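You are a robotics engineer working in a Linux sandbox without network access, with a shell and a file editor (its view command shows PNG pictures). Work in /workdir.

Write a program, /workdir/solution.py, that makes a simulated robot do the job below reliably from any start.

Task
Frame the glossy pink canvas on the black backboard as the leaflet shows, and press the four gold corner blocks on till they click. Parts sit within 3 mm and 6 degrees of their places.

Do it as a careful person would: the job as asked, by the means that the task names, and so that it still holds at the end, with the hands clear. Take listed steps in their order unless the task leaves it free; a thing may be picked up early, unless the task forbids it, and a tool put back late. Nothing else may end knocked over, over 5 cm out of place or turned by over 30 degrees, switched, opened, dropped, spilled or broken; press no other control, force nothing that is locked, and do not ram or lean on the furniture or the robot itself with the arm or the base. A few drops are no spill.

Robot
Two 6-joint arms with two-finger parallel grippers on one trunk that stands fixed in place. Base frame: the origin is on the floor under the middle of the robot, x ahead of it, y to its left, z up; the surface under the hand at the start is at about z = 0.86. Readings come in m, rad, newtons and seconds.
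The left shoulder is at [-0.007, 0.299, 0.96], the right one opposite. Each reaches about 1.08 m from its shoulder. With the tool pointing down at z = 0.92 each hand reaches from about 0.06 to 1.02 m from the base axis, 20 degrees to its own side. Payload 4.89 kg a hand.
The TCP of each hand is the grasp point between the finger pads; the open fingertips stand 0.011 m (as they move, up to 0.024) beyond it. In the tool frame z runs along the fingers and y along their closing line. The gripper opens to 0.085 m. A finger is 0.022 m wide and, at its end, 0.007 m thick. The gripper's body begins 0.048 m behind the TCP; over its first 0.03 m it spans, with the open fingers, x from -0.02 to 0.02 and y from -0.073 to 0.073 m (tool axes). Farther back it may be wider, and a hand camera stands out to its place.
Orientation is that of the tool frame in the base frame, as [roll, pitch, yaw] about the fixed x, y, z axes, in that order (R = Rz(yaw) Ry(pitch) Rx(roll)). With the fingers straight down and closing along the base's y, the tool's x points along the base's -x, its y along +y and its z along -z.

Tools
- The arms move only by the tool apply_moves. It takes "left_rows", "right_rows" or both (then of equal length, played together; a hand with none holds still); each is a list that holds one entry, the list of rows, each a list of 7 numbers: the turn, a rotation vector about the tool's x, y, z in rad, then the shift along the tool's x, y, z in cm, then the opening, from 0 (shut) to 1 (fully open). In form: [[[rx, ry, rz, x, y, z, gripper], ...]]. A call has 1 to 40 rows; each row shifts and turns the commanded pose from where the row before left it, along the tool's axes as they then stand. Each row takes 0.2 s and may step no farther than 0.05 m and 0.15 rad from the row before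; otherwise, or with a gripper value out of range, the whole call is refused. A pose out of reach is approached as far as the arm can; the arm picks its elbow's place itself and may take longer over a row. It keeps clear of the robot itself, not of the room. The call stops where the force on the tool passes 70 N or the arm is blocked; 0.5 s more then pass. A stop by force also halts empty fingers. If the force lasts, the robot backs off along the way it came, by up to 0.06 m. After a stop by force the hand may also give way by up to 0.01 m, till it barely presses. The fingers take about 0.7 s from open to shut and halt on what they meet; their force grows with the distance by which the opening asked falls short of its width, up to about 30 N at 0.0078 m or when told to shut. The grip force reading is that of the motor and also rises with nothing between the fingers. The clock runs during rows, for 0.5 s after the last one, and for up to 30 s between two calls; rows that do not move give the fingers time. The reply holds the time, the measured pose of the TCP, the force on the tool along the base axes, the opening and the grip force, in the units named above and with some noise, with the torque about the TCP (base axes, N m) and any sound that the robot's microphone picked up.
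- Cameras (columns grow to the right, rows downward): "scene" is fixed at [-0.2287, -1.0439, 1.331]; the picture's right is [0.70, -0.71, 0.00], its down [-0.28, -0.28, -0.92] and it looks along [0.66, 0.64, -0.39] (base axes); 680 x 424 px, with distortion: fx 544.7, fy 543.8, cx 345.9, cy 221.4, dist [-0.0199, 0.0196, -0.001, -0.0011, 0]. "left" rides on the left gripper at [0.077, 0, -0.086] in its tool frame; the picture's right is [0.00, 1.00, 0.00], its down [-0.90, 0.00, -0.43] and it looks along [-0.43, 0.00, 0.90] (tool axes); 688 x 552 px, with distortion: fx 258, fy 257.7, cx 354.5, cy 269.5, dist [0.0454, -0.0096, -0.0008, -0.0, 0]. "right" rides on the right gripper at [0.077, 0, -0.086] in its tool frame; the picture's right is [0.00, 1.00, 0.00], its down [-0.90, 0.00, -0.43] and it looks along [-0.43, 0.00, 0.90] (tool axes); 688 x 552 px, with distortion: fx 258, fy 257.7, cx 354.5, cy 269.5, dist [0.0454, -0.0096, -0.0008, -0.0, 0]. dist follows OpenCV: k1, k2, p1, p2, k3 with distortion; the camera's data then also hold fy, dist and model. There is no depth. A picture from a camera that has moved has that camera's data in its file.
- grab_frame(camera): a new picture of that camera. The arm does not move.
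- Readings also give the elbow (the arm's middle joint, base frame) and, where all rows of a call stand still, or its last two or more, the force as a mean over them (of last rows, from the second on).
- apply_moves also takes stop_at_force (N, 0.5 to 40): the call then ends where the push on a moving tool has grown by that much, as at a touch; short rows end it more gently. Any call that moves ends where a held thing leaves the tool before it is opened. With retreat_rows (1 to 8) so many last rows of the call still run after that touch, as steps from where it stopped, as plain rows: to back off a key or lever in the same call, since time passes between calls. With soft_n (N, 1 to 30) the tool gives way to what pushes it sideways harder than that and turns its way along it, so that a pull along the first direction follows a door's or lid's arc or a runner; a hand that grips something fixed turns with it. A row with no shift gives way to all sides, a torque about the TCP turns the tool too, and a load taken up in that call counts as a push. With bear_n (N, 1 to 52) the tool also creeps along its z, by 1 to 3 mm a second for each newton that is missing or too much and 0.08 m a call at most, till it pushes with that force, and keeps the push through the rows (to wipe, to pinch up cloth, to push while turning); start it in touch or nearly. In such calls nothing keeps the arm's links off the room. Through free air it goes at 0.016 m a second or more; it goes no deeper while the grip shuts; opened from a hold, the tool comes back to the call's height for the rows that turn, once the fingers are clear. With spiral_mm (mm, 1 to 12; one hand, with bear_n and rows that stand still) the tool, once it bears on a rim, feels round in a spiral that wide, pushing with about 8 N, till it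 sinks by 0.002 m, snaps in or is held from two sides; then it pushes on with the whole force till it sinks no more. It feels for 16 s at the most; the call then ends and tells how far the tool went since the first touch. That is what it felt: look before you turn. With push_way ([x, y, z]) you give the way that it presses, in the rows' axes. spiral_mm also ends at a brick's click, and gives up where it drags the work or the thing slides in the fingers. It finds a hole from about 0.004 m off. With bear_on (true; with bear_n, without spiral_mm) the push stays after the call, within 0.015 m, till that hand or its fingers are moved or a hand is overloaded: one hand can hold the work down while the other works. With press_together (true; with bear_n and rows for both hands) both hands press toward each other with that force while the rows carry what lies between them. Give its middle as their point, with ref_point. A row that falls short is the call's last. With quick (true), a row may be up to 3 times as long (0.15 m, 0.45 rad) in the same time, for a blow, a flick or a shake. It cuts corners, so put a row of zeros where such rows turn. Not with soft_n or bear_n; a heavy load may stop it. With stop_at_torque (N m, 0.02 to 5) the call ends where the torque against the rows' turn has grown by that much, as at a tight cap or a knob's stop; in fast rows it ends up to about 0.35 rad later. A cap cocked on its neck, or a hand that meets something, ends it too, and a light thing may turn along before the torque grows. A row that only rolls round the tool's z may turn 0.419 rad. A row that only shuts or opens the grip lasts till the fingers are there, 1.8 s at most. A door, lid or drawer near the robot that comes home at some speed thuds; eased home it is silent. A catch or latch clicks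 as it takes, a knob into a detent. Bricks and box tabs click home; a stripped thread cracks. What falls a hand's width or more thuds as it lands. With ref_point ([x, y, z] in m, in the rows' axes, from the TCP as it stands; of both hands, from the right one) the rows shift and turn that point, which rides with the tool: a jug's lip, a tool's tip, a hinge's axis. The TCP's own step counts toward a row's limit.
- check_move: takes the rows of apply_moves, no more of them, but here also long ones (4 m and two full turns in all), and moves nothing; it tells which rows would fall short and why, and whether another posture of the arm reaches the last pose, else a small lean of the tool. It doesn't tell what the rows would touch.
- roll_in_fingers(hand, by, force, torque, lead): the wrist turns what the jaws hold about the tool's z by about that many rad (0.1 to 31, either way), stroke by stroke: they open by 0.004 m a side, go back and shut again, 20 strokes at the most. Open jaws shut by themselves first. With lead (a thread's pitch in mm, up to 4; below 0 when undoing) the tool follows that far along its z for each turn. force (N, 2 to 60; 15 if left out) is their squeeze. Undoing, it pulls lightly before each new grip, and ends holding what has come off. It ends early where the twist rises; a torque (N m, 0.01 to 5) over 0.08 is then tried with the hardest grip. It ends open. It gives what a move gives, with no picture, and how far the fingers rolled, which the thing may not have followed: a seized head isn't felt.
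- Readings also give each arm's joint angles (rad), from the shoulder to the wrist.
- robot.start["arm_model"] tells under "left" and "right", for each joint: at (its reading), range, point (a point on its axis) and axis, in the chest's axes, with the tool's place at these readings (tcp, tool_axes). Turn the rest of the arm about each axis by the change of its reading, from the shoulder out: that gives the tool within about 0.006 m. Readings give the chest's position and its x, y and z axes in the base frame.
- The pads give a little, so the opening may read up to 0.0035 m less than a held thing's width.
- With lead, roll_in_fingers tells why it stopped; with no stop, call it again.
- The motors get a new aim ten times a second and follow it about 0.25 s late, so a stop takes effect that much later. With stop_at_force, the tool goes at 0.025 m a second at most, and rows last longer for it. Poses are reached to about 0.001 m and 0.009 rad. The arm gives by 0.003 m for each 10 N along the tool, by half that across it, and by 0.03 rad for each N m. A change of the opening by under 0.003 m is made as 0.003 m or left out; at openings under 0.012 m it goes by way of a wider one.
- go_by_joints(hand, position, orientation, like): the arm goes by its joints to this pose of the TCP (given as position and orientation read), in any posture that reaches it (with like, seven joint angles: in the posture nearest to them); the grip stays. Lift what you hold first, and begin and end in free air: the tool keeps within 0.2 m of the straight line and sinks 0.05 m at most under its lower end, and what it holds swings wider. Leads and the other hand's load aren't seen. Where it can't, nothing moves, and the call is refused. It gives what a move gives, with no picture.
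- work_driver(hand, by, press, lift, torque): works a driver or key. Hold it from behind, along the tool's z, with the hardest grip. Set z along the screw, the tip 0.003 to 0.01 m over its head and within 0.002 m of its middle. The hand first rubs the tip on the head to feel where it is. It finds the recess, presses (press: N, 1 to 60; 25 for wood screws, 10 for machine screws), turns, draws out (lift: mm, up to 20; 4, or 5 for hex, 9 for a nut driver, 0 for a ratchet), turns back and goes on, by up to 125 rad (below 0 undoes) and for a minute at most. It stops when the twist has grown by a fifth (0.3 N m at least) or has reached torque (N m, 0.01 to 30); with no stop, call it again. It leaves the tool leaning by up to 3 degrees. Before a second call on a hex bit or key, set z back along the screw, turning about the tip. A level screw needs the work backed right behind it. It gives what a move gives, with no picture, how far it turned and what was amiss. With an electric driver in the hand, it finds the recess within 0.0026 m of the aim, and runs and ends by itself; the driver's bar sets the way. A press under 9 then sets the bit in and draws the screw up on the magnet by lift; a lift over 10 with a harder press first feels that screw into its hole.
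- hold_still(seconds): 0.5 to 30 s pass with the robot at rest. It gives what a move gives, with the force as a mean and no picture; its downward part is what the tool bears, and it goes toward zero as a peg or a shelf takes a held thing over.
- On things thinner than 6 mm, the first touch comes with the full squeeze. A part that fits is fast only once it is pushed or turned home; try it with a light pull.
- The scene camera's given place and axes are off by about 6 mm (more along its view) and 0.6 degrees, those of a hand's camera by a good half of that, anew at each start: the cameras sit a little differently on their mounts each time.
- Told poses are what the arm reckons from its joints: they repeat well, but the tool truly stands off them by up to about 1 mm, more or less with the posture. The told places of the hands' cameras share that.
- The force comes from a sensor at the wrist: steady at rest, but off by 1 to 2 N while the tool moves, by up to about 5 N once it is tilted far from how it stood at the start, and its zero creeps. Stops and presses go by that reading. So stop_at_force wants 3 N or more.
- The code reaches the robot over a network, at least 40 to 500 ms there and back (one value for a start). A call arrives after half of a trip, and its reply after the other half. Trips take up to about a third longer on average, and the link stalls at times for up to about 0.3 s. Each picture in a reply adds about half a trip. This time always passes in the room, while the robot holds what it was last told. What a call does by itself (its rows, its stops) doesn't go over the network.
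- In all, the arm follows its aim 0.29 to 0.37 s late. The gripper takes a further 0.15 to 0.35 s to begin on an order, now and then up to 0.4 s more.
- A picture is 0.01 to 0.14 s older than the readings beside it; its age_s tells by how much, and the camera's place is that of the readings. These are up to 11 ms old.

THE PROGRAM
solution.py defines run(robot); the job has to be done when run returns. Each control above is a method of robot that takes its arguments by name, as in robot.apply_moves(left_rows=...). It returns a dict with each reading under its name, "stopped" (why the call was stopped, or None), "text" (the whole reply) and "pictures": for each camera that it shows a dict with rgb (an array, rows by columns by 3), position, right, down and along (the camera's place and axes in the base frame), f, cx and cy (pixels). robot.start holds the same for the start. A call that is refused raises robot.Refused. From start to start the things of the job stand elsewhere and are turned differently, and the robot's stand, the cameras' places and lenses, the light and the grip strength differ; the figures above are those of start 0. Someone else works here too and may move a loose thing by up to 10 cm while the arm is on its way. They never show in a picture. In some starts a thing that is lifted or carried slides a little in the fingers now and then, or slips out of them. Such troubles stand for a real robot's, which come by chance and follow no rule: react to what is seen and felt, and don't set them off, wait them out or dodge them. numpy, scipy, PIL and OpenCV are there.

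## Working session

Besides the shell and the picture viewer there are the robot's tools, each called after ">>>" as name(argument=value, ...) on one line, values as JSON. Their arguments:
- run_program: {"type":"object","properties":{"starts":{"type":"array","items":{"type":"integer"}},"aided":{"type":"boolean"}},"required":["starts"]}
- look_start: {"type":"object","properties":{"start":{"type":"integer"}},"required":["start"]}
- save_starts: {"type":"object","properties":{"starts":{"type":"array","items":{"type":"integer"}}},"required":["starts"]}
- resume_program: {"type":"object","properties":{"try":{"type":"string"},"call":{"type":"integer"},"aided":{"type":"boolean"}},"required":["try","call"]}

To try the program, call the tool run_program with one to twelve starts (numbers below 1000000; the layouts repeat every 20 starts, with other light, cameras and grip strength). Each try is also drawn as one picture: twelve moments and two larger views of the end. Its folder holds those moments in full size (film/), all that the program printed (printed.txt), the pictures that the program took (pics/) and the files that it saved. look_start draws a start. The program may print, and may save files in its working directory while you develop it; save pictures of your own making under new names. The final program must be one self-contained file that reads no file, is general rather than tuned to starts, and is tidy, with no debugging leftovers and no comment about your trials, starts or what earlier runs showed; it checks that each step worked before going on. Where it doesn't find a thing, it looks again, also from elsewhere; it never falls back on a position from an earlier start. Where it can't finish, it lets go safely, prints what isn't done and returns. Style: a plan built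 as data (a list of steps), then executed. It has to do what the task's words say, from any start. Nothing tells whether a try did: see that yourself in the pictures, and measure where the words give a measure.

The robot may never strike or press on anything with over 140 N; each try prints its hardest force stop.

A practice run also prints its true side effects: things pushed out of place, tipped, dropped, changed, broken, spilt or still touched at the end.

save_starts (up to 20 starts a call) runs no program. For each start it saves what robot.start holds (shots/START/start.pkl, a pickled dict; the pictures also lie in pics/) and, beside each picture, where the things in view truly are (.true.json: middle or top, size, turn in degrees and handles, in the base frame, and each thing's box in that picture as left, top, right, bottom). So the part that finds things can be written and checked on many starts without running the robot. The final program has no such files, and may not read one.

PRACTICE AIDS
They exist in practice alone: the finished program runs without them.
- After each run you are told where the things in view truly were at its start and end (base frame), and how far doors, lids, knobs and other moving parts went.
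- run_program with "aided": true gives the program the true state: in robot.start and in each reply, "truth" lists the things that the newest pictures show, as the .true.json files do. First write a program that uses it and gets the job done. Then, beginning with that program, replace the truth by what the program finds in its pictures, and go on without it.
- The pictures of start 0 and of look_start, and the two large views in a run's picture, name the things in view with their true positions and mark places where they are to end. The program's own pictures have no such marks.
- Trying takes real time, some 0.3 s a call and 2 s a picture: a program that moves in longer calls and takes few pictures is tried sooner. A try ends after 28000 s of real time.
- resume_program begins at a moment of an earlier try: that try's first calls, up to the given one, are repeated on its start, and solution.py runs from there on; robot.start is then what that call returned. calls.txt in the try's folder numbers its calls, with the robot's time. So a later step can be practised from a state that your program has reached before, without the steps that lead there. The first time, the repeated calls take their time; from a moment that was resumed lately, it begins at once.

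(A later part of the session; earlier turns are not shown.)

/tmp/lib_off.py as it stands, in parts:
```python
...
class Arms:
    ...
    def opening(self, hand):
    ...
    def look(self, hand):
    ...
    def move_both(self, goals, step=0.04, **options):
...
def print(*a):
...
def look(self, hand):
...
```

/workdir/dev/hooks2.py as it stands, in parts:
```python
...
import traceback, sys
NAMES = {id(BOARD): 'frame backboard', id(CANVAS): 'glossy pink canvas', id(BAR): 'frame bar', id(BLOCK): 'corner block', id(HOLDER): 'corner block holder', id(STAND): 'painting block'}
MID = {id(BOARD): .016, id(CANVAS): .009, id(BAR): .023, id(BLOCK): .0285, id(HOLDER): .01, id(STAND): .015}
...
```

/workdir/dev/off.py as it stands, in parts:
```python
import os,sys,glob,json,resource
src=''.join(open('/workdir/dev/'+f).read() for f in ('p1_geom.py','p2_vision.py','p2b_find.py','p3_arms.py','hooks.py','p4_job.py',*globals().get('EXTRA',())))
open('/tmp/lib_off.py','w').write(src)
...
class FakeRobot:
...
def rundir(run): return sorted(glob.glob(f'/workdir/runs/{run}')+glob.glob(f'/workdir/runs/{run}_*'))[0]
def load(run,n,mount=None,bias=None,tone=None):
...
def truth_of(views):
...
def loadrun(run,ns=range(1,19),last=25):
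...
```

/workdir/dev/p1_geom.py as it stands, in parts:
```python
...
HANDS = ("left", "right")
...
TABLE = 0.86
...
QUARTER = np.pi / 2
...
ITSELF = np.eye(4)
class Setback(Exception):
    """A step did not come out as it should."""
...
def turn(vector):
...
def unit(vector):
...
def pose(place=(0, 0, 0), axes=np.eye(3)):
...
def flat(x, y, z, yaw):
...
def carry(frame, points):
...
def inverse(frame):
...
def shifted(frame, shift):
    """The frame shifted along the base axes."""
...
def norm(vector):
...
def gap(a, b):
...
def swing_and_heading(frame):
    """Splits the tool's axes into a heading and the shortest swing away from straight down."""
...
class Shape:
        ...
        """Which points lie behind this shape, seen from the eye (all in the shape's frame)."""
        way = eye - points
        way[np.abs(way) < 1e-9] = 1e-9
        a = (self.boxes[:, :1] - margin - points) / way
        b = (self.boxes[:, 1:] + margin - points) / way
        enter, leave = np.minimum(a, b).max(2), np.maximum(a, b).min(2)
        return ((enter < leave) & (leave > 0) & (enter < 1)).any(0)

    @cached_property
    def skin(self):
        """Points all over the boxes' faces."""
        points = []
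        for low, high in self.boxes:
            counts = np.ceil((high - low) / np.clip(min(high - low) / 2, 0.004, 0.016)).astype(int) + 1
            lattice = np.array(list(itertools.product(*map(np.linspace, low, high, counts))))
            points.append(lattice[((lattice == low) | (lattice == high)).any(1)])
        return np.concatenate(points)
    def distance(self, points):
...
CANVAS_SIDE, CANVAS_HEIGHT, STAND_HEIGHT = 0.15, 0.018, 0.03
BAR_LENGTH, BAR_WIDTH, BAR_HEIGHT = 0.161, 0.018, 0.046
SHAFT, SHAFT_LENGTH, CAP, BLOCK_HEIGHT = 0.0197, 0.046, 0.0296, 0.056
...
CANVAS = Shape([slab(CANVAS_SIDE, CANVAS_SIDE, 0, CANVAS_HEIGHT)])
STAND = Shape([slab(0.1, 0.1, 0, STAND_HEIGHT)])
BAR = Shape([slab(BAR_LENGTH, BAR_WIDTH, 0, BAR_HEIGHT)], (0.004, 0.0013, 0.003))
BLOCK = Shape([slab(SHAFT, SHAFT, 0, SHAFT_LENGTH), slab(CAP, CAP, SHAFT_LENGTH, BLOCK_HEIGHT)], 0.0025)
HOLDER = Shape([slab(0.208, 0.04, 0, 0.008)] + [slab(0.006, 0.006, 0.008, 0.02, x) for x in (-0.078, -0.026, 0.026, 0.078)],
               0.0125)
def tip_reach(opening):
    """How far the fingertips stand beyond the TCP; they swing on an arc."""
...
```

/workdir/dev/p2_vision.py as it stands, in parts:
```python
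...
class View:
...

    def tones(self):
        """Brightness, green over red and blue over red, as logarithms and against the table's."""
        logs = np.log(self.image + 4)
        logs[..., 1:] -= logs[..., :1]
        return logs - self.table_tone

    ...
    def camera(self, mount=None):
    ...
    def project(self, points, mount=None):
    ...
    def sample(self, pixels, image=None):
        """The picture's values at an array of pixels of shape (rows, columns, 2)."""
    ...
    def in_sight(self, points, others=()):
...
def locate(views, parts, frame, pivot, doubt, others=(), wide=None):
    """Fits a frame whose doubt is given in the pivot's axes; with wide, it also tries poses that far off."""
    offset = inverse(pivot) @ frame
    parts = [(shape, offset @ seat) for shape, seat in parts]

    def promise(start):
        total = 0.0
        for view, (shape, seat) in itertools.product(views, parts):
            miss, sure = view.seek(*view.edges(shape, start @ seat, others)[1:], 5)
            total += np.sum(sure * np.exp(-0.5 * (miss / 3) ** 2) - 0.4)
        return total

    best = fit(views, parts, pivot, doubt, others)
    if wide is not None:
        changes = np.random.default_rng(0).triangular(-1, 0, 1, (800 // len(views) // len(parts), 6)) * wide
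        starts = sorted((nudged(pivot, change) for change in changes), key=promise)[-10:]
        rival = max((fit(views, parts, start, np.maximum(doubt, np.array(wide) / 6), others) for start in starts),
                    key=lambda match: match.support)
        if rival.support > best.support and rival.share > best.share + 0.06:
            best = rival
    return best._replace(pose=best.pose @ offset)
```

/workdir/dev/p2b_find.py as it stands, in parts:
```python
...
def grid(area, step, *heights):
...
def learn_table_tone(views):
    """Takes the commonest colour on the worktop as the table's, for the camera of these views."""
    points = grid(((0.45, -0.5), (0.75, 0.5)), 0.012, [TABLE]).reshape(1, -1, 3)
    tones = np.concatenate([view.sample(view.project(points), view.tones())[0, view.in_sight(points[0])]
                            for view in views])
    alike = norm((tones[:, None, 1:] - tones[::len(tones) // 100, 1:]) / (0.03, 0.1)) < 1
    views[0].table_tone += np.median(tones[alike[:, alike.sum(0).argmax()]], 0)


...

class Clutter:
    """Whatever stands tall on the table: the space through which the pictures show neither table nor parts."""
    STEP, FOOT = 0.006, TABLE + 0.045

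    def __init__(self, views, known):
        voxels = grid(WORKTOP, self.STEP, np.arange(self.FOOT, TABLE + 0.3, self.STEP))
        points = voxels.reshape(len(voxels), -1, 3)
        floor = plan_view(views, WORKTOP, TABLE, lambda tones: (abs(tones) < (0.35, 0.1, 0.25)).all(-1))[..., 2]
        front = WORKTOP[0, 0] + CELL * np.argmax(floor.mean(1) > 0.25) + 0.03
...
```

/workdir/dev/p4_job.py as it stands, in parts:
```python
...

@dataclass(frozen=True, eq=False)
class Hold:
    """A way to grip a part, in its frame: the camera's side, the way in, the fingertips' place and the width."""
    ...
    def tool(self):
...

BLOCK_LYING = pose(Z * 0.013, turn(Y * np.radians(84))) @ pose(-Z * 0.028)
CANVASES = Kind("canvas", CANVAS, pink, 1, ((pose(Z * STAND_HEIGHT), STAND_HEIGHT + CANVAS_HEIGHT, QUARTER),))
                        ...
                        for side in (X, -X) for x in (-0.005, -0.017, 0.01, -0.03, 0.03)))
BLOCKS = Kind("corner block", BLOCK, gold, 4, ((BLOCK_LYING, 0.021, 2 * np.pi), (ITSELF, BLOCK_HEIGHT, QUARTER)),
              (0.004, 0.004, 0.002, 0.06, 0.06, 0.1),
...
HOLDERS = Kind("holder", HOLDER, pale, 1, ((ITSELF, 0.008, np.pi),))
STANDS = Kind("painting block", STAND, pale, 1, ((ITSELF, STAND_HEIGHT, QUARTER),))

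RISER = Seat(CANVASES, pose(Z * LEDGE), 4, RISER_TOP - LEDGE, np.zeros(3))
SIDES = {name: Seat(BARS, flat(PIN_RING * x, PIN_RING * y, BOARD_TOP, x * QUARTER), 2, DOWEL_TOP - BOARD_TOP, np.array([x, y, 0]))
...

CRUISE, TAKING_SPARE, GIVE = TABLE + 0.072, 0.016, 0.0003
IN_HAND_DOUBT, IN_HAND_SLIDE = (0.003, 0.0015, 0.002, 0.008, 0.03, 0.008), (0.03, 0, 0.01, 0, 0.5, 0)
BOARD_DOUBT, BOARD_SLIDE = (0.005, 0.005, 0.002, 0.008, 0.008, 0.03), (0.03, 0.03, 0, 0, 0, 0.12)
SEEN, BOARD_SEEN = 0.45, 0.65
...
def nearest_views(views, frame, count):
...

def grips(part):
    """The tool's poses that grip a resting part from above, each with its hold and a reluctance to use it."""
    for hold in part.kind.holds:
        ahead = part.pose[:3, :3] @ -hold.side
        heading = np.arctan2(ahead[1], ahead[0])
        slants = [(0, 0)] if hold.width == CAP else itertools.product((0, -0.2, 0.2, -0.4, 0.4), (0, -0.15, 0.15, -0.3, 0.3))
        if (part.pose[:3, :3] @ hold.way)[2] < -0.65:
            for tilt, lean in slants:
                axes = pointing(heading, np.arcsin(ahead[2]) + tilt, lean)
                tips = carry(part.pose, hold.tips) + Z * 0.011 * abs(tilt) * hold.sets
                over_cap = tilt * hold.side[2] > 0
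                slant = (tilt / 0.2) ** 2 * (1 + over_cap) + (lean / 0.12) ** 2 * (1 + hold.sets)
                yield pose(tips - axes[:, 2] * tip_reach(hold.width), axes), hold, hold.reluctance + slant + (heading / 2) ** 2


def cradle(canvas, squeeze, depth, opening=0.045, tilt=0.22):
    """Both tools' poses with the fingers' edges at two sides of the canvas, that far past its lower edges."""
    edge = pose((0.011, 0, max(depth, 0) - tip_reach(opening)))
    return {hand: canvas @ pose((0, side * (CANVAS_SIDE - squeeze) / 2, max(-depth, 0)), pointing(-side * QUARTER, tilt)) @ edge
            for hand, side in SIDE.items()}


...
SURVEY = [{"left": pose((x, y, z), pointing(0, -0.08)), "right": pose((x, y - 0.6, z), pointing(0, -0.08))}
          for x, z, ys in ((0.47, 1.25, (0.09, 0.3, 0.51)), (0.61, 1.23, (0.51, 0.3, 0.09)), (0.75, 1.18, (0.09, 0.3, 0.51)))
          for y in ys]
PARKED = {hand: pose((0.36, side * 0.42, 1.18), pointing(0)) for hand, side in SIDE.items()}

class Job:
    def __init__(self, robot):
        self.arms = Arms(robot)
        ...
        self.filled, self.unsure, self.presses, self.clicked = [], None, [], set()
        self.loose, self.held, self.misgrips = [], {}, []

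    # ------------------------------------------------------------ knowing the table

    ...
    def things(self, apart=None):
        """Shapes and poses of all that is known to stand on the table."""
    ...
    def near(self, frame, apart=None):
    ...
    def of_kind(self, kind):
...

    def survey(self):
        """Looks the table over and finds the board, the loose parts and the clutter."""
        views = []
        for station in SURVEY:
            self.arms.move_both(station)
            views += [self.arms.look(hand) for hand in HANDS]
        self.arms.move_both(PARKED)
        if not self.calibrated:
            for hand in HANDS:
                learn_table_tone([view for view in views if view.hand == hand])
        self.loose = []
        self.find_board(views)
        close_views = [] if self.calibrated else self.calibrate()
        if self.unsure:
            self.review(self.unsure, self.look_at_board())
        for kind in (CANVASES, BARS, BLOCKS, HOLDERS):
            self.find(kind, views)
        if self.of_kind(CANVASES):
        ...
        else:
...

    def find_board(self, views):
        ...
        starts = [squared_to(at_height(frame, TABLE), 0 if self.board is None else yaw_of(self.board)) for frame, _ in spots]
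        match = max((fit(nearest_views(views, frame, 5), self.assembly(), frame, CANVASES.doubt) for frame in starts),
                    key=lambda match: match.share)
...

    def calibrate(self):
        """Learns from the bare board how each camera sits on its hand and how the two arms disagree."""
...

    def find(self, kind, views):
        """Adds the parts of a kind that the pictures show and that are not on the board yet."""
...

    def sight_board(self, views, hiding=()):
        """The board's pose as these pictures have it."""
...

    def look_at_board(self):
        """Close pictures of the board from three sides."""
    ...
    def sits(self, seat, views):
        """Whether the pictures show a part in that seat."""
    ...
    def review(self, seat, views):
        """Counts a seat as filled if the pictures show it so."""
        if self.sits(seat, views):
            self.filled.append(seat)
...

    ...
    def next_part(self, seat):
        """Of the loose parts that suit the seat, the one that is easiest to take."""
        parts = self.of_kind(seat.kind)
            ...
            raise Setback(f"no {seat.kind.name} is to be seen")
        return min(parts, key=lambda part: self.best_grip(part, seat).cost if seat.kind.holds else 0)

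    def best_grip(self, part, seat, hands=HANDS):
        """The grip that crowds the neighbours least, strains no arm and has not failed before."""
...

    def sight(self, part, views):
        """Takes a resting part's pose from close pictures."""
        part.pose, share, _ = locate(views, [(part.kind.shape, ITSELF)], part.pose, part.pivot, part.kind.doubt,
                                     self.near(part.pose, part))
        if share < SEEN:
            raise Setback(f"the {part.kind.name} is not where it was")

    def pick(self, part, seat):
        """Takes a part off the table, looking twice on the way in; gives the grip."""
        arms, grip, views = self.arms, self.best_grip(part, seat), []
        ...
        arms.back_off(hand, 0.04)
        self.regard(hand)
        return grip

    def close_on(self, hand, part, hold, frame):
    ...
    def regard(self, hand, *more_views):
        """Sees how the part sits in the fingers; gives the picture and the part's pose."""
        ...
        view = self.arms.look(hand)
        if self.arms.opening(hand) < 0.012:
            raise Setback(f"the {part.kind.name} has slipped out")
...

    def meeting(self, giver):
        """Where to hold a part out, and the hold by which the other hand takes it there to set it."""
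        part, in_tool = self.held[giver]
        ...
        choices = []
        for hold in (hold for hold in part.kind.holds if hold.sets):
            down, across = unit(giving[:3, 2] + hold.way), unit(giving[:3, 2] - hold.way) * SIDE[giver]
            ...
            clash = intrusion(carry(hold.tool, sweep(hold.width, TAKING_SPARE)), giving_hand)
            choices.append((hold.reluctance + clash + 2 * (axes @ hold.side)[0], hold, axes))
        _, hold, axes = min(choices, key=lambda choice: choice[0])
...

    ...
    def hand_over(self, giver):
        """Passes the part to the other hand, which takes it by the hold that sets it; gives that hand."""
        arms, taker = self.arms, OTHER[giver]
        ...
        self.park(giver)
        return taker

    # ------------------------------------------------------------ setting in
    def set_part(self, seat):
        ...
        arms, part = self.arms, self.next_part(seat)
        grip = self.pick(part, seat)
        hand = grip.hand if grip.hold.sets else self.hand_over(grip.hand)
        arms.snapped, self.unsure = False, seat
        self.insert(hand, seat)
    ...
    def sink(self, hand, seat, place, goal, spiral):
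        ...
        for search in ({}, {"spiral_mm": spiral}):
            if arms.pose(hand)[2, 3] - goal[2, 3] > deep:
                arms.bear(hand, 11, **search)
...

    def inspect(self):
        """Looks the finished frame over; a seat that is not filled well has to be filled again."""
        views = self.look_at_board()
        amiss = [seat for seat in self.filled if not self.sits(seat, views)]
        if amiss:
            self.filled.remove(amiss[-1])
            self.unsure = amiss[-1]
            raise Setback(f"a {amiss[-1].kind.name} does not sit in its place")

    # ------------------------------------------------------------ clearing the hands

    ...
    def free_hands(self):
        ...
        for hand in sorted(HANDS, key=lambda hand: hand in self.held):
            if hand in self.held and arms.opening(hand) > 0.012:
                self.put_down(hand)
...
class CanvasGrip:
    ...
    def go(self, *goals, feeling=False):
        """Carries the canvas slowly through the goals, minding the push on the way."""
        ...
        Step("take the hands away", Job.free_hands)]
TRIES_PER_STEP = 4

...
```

```bash
cd /workdir/dev; cp p4_job.py old_p4_v3.py; cp p2_vision.py old_p2_v3.py; python3 - <<'E'
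def edit(name):
    global s, fn
    fn=name; s=open(name).read()
def save(): open(fn,'w').write(s)
def rep(a,b):
    global s
    assert s.count(a)>=1,a
    s=s.replace(a,b)
def between(a,b,new):
    global s
    i=s.index(a); j=s.index(b,i); s=s[:i]+new+s[j:]

edit('p2_vision.py')
between('    def tones(self):','    @cached_property','''    def tones(self, points=None):
        """Brightness, green over red and blue over red, as logarithms and against the table's; all over or at points."""
        logs = np.log((self.image if points is None else self.sample(self.project(points)[None])[0]) + 4)
        logs[..., 1:] -= logs[..., :1]
        return logs - self.table_tone

''')
rep("    if wide is not None:\n","    if wide is not None and best.share < 0.9:\n")
save()

edit('p2b_find.py')
between('''    points = grid(((0.45, -0.5)''','    alike =','''    points = grid(((0.45, -0.5), (0.75, 0.5)), 0.012, [TABLE]).reshape(-1, 3)
    tones = np.concatenate([view.tones(points)[view.in_sight(points)] for view in views])
''')
rep('''class Clutter:''','''def coverage(views, shape, tint, frame, others):
    """How much of a shape's picture has the tint."""
    middle = shape.skin.mean(0)
    points = carry(frame, middle + (shape.skin - middle) * 0.75)
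    values = np.concatenate([tint(view.tones(points))[view.in_sight(points, others)] for view in views])
    return values.sum() / max(len(values), len(points))


def holes_on_top(views, frame, others):
    """Whether the pictures show a bar's dowel holes on the face that this pose takes for its top."""
    evidence = 0.0
    for view, side, (z, sign) in itertools.product(views, (1, -1), ((0, -1), (BAR_HEIGHT, 1))):
        points = carry(frame, np.array([side * DOWEL_PLACE, 0, z]) + np.outer((-0.012, -0.002, 0, 0.002, 0.012), X))
        sight = view.camera()[:3, 3] - points[2]
        facing = sign * unit(sight) @ frame[:3, 2]
        if facing > 0.3 and view.in_sight(points, others).all():
            light = view.tones(points)[:, 0]
            evidence += sign * facing / norm(sight) ** 2 * (np.clip(light[::4].min() - light[1:4].min(), 0, 0.3) - 0.1)
    return evidence > 0


class Clutter:''')
save()

edit('p1_geom.py')
rep("BAR_LENGTH, BAR_WIDTH, BAR_HEIGHT = 0.161, 0.018, 0.046","BAR_LENGTH, BAR_WIDTH, BAR_HEIGHT, DOWEL_PLACE = 0.161, 0.018, 0.046, 0.045")
save()

edit('p4_job.py')
between('''@dataclass(frozen=True, eq=False)
class Kind''','''@dataclass(frozen=True, eq=False)
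class Seat''','''class Rest(NamedTuple):
    """A way to rest on the table: the pose, the height at which the outline shows best, the turn that repeats it."""
    pose: np.ndarray
    level: float
    period: float

    def raised(self, *heights):
        return [Rest(shifted(self.pose, Z * height), self.level + height, self.period) for height in heights]


@dataclass(frozen=True, eq=False)
class Kind:
    """A kind of part: its look, its rests, how far from these it may lean, and its holds."""
    name: str
    shape: Shape
    tint: Callable
    count: int
    rests: list
    leaning: tuple = None
    holds: list = ()


@dataclass(eq=False)
class Part:
    kind: Kind
    pose: np.ndarray

    @property
    def pivot(self):
        """A level frame at the part's middle, with x along its length."""
        points = self.kind.shape.points
        along = self.pose[:3, np.ptp(points, axis=0).argmax()]
        return flat(*carry(self.pose, points.mean(0)), np.arctan2(along[1], along[0]))

    def located(self, views, others, wide=True):
        """The part as the pictures show it near this pose, and the share of its edges that they bear out."""
        kind, doubt = self.kind, RESTING_DOUBT
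        if kind is BLOCKS or (kind.leaning and np.abs(self.pose[2, :3]).max() < 0.9997):
            doubt = np.maximum(doubt, np.array(kind.leaning) / 5)
        frame, share, _ = locate(views, [(kind.shape, ITSELF)], self.pose, self.pivot, doubt, others, kind.leaning if wide else None)
        return Part(kind, shifted(frame, Z * max(0, TABLE - carry(frame, kind.shape.skin)[:, 2].min()))), share


''')
between('BLOCK_LYING = ','RISER = Seat','''BAR_OVERTURNED = pose(Z * BAR_HEIGHT, turn(X * np.pi))
BAR_UPRIGHT = Rest(ITSELF, BAR_HEIGHT, np.pi)
BAR_LYING = Rest(pose((0, BAR_HEIGHT / 2, BAR_WIDTH / 2), turn(X * QUARTER)), BAR_WIDTH, np.pi)
BAR_HOLDS = [*(Hold(side, -Z, side * x + Z * (BAR_HEIGHT - 0.0105), BAR_WIDTH, True, (x / 0.015) ** 2 + 2 * (x > 0))
               for side in (X, -X) for x in (-0.005, -0.017, 0.01, -0.03, 0.03)),
             *(Hold(side, way, side * x + tips, width, False, abs(abs(x) - 0.03) * 200)
               for side in (X, -X) for x in (-0.03, 0.03, -0.05, 0.05)
               for way, tips, width in ((Y, Z * BAR_HEIGHT / 2 + Y * 0.002, BAR_HEIGHT),
                                        (-Y, Z * BAR_HEIGHT / 2 - Y * 0.002, BAR_HEIGHT), (Z, Z * 0.013, BAR_WIDTH)))]

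BLOCK_LYING = Rest(pose(Z * 0.013, turn(Y * np.radians(84))) @ pose(-Z * 0.028), 0.021, 2 * np.pi)
BLOCK_UPRIGHT = Rest(ITSELF, BLOCK_HEIGHT, QUARTER)
BLOCK_ON_CAP = Rest(pose(Z * BLOCK_HEIGHT, turn(X * np.pi)), BLOCK_HEIGHT, QUARTER)
BLOCK_HOLDS = [*(Hold(side, way, Z * z + way * depth, SHAFT, False, abs(z - 0.021) * 100 + 4 * (depth < 0))
                 for side in (Z, -Z) for way in (X, Y, -X, -Y) for z in (0.011, 0.016, 0.021, 0.026, 0.031)
                 for depth in (0.002, -0.002)),
               *(Hold(side, way, Z * z, width, sets) for side in (X, Y, -X, -Y)
                 for way, z, width, sets in ((-Z, SHAFT_LENGTH, CAP, True), (Z, 0.012, SHAFT, False)))]

CANVASES = Kind("canvas", CANVAS, pink, 1, Rest(ITSELF, CANVAS_HEIGHT, QUARTER).raised(STAND_HEIGHT, 0, 0.015),
                (0.015, 0.015, 0.012, 0.3, 0.3, 0.15))
BARS = Kind("bar", BAR, brown, 4, BAR_UPRIGHT.raised(0, 0.02, 0.041) + BAR_LYING.raised(0, 0.02, 0.041, 0.055),
            (0.015, 0.01, 0.014, 0.8, 0.3, 0.08), BAR_HOLDS)
BLOCKS = Kind("corner block", BLOCK, gold, 4, BLOCK_LYING.raised(0, 0.02, 0.041, 0.055) + BLOCK_UPRIGHT.raised(0, 0.02, 0.041)
              + BLOCK_ON_CAP.raised(0, 0.041), (0.008, 0.008, 0.01, 0.8, 0.4, 0.4), BLOCK_HOLDS)
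HOLDERS = Kind("holder", HOLDER, pale, 1, [Rest(ITSELF, 0.008, np.pi)])
STANDS = Kind("painting block", STAND, pale, 1, [Rest(ITSELF, STAND_HEIGHT, QUARTER)])

''')
rep("IN_HAND_DOUBT, IN_HAND_SLIDE =","RESTING_DOUBT = (0.004, 0.004, 0.0007, 0.005, 0.005, 0.04)\nIN_HAND_DOUBT, IN_HAND_SLIDE =")
rep("CANVASES.doubt","RESTING_DOUBT")
between('def grips(part):','def cradle(','''def grips(part):
    """The tool's poses that grip a resting part from above, each with its hold and a reluctance to use it."""
    for hold in part.kind.holds:
        square = part.pose[:3, :3] @ hold.tool[:3, :3]
        slants = [(0, 0)] if hold.width == CAP else itertools.product((0, -0.2, 0.2, -0.4, 0.4), (0, -0.15, 0.15, -0.3, 0.3))
        for tilt, lean in slants if square[2, 2] < -0.6 else ():
            axes = square @ turn(-Y * tilt) @ turn(X * lean)
            tips = carry(part.pose, hold.tips) - square[:, 2] * 0.011 * abs(tilt) * hold.sets
            over_cap = tilt * hold.side[2] > 0
            slant = (tilt / 0.2) ** 2 * (1 + over_cap) + (lean / 0.12) ** 2 * (1 + hold.sets) + 10 * (1 + axes[2, 2])
            reluctance = hold.reluctance + slant + (swing_and_heading(axes)[1] / 2) ** 2 + 10 * (not hold.sets)
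            yield pose(tips - axes[:, 2] * tip_reach(hold.width), axes), hold, reluctance


''')
between('    def find(self, kind','    def sight_board(','''    def has_room(self, part):
        """Whether a part could be there, as far as the known things go."""
        skin = carry(part.pose, part.kind.shape.skin)
        overlap = max(np.mean(shape.distance(carry(inverse(place), skin)) < -0.003) for shape, place in self.things())
        return overlap < 0.1 and all(gap(part.pivot, other.pivot) > 0.017 for other in self.of_kind(part.kind))

    def find(self, kind, views):
        """Adds the loose parts of a kind: first those that rest plainly, then, if some are missing, leaning ones."""
        wanted, found = kind.count - sum(seat.kind is kind for seat in self.filled), []
        spots = lru_cache(lambda number: spot(views, kind.shape, kind.tint, *kind.rests[number], 2 * kind.count + 2))

        def accept(least):
            for merit, part in sorted(found, key=lambda item: -item[0]):
                if merit > least and len(self.of_kind(kind)) < wanted and self.has_room(part):
                    if kind is BARS and holes_on_top(views, part.pose, self.near(part.pose)):
                        part.pose = part.pose @ BAR_OVERTURNED
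                    self.loose.append(part)

        for wide, number in itertools.product((False, True), range(len(kind.rests))):
            if len(self.of_kind(kind)) == wanted:
                return
            for frame, score in spots(number):
                part, others = Part(kind, frame), self.near(frame)
                if score > 0.3 and self.has_room(part):
                    nearest = nearest_views(views, part.pivot, 5)
                    part, share = part.located(nearest, others, wide)
                    found.append((share * coverage(nearest, kind.shape, kind.tint, part.pose, others), part))
            accept(0.55)
        accept(0.3)

''')
between('    def sight(self, part','    def pick(','''    def sight(self, part, views):
        """Takes a resting part's pose from close pictures."""
        seen, share = part.located(views, self.near(part.pose, part))
        if share < SEEN:
            raise Setback(f"the {part.kind.name} is not where it was")
        part.pose = seen.pose

''')
rep('''        return min(parts, key=lambda part: self.best_grip(part, seat).cost if seat.kind.holds else 0)
''','''        on_board = [part for part in parts if np.abs(carry(inverse(self.board), part.pivot[:3, 3])).max() < 0.125]
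        return min(on_board or parts, key=lambda part: self.best_grip(part, seat).cost if seat.kind.holds else 0)
''')
rep('''"""Of the loose parts that suit the seat, the one that is easiest to take."""''','''"""Of the loose parts that suit the seat, one that has fallen on the board, else the easiest to take."""''')
rep('''"""Where to hold a part out, and the hold by which the other hand takes it there to set it."""''','''"""Where to hold a part out, and the hold by which the other hand takes it, at right angles to the giver."""''')
rep("for hold in (hold for hold in part.kind.holds if hold.sets):","for hold in (hold for hold in part.kind.holds if abs(hold.way @ giving[:3, 2]) < 0.7):")
rep("choices.append((hold.reluctance + clash + 2 * (axes @ hold.side)[0], hold, axes))","choices.append((hold.reluctance + clash + 2 * (axes @ hold.side)[0] + 1000 * hold.way[2], hold, axes))")
rep('''"""Passes the part to the other hand, which takes it by the hold that sets it; gives that hand."""''','''"""Passes the part to the other hand, a quarter turn nearer to upright; gives that hand and its hold."""''')
rep("        return taker\n","        return taker, hold\n")
rep('''        grip = self.pick(part, seat)
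        hand = grip.hand if grip.hold.sets else self.hand_over(grip.hand)
''','''        hand, hold = self.pick(part, seat)
        while not hold.sets:
            hand, hold = self.hand_over(hand)
''')
rep('''        self.regard(hand)
        return grip
''','''        self.regard(hand)
        return hand, grip.hold
''')
rep("looking twice on the way in; gives the grip.","looking twice on the way in; gives the hand and its hold.")
rep("if arms.pose(hand)[2, 3] - goal[2, 3] > deep:","if arms.pose(hand)[2, 3] - goal[2, 3] > deep and arms.opening(hand) > EMPTY:")
rep("self.arms.opening(hand) < 0.012","self.arms.opening(hand) < EMPTY")
rep("arms.opening(hand) > 0.012","arms.opening(hand) > EMPTY")
rep("CRUISE, TAKING_SPARE, GIVE = TABLE + 0.072, 0.016, 0.0003","CRUISE, TAKING_SPARE, EMPTY, GIVE = TABLE + 0.072, 0.016, 0.012, 0.0003")
rep('''        """Counts a seat as filled if the pictures show it so."""
        if self.sits(seat, views):''','''        """Counts a seat as filled if its part has clicked or the pictures show it there."""
        if seat in self.clicked or self.sits(seat, views):''')
between('    def inspect(self)','    # ------------------------------------------------------------ clearing','''    def inspect(self):
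        """Looks the finished frame over."""
        views = self.look_at_board()
        amiss = [seat.kind.name for seat in self.filled if not self.sits(seat, views)]
        if amiss:
            raise Setback(f"a {amiss[0]} does not seem to sit in its place")

''')
between('    def survey(self)','        for kind in (CANVASES','''    def survey(self):
        """Looks the table over, from other places each time, and finds the board, the loose parts and the clutter."""
        views, shift = [], next(self.survey_shifts)
        for station in SURVEY:
            self.arms.move_both({hand: shifted(tool, shift) for hand, tool in station.items()})
            views += [self.arms.look(hand) for hand in HANDS]
        self.arms.move_both(PARKED)
        if not self.calibrated:
            for hand in HANDS:
                learn_table_tone([view for view in views if view.hand == hand])
        self.loose = []
        self.find_board(views)
        close_views = [] if self.calibrated else self.calibrate()
        if self.unsure:
            views += self.look_at_board()
            self.review(self.unsure, views[2 * len(SURVEY):])
''')
rep("        self.loose, self.held, self.misgrips = [], {}, []\n","        self.loose, self.held, self.misgrips = [], {}, []\n        self.survey_shifts = itertools.cycle(SURVEY_SHIFTS)\n")
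rep("PARKED = {","SURVEY_SHIFTS = ((0, 0, 0), (-0.06, 0.05, 0), (-0.03, -0.06, 0))\nPARKED = {")
rep("TRIES_PER_STEP = 4","TRIES_PER_STEP = 6")
save()
E
cat > t6.py <<'E'
exec(open('/workdir/dev/t4.py').read())
NAME={'canvas':'glossy pink canvas','bar':'frame bar','corner block':'corner block','holder':'corner block holder','painting block':'painting block'}
def centre(p): return carry(p.pose,Z*{'canvas':.009,'bar':.023,'corner block':.0285,'holder':.01,'painting block':.015}[p.kind.name])
_cov,_loc,_spot=coverage,Part.located,spot
REC=[]
def coverage(*a):
    c=_cov(*a); REC[-1].append(c); return c
def spot(*a):
    r=_spot(*a); SC.update({id(f):s for f,s in r}); return r
SC={}
def located(self,views,others,wide=True):
    r=_loc(self,views,others,wide); REC.append([r[0],wide,SC.get(id(self.pose),0),r[1]]); return r
Part.located=located
def tdist(p,T): return min([norm(centre(p)-t['centre']) for t in T if t['name']==NAME[p.kind.name]]+[1])*1000
def offline_survey(run,ns,last,board,filled=(),show=True,kinds=None):
    vs=loadrun(run,ns,last); T=truth_of(vs); j=Job(FakeRobot(vs[-1].reading)); j.board=board; j.filled=list(filled); out=[]
    for kind in kinds or (CANVASES,BARS,BLOCKS,HOLDERS):
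        REC.clear(); t=time.time(); j.find(kind,vs); t=time.time()-t
        acc=[r for r in REC if r[0] in j.loose]; bad=[r for r in REC if tdist(r[0],T)>12]
        f=lambda r:'%s%.2f/%.2f/%.2f(%.0f)'%('W'*r[1],r[2],r[3],r[4],tdist(r[0],T))
        if show: print(run,kind.name[:6],'%.0fs'%t,*map(f,acc),'| false',*map(f,sorted(bad,key=lambda r:-r[3]*r[4])[:2]))
    return j,vs,T
E
cat > /tmp/a.py <<'E'
exec(open('/workdir/dev/t6.py').read())
for run in ('014_start11','014_start2','014_start3','014_start4','014_start6','014_start8','012_start1','012_start5','012_start7','012_start9'):
    d=pickle.load(open(sorted(glob.glob(rundir(run)+'/survey*.pkl'))[0],'rb'))
    j,vs,T=offline_survey(run,range(1,19),25,d['board'])
    if any(p.pose[2,2]<.9 for p in j.of_kind(BARS)): print('FLIPPED')
E
python3 /tmp/a.py
```

```text
Still running in the background as job /tmp/bash_jobs.1000/c6ce7a4413d6 (pid 4244).
```

```bash
cd /tmp/bash_jobs.1000/c6ce7a4413d6; cat rc; echo; cat stdout | tail -80; echo ---; cat stderr | tail; ps aux | grep python | head
```

```text
---
agent     4280  0.0  0.0   4320  2640 ?        S    16:22   0:00 grep pythoncat: rc: No such file or directory
```

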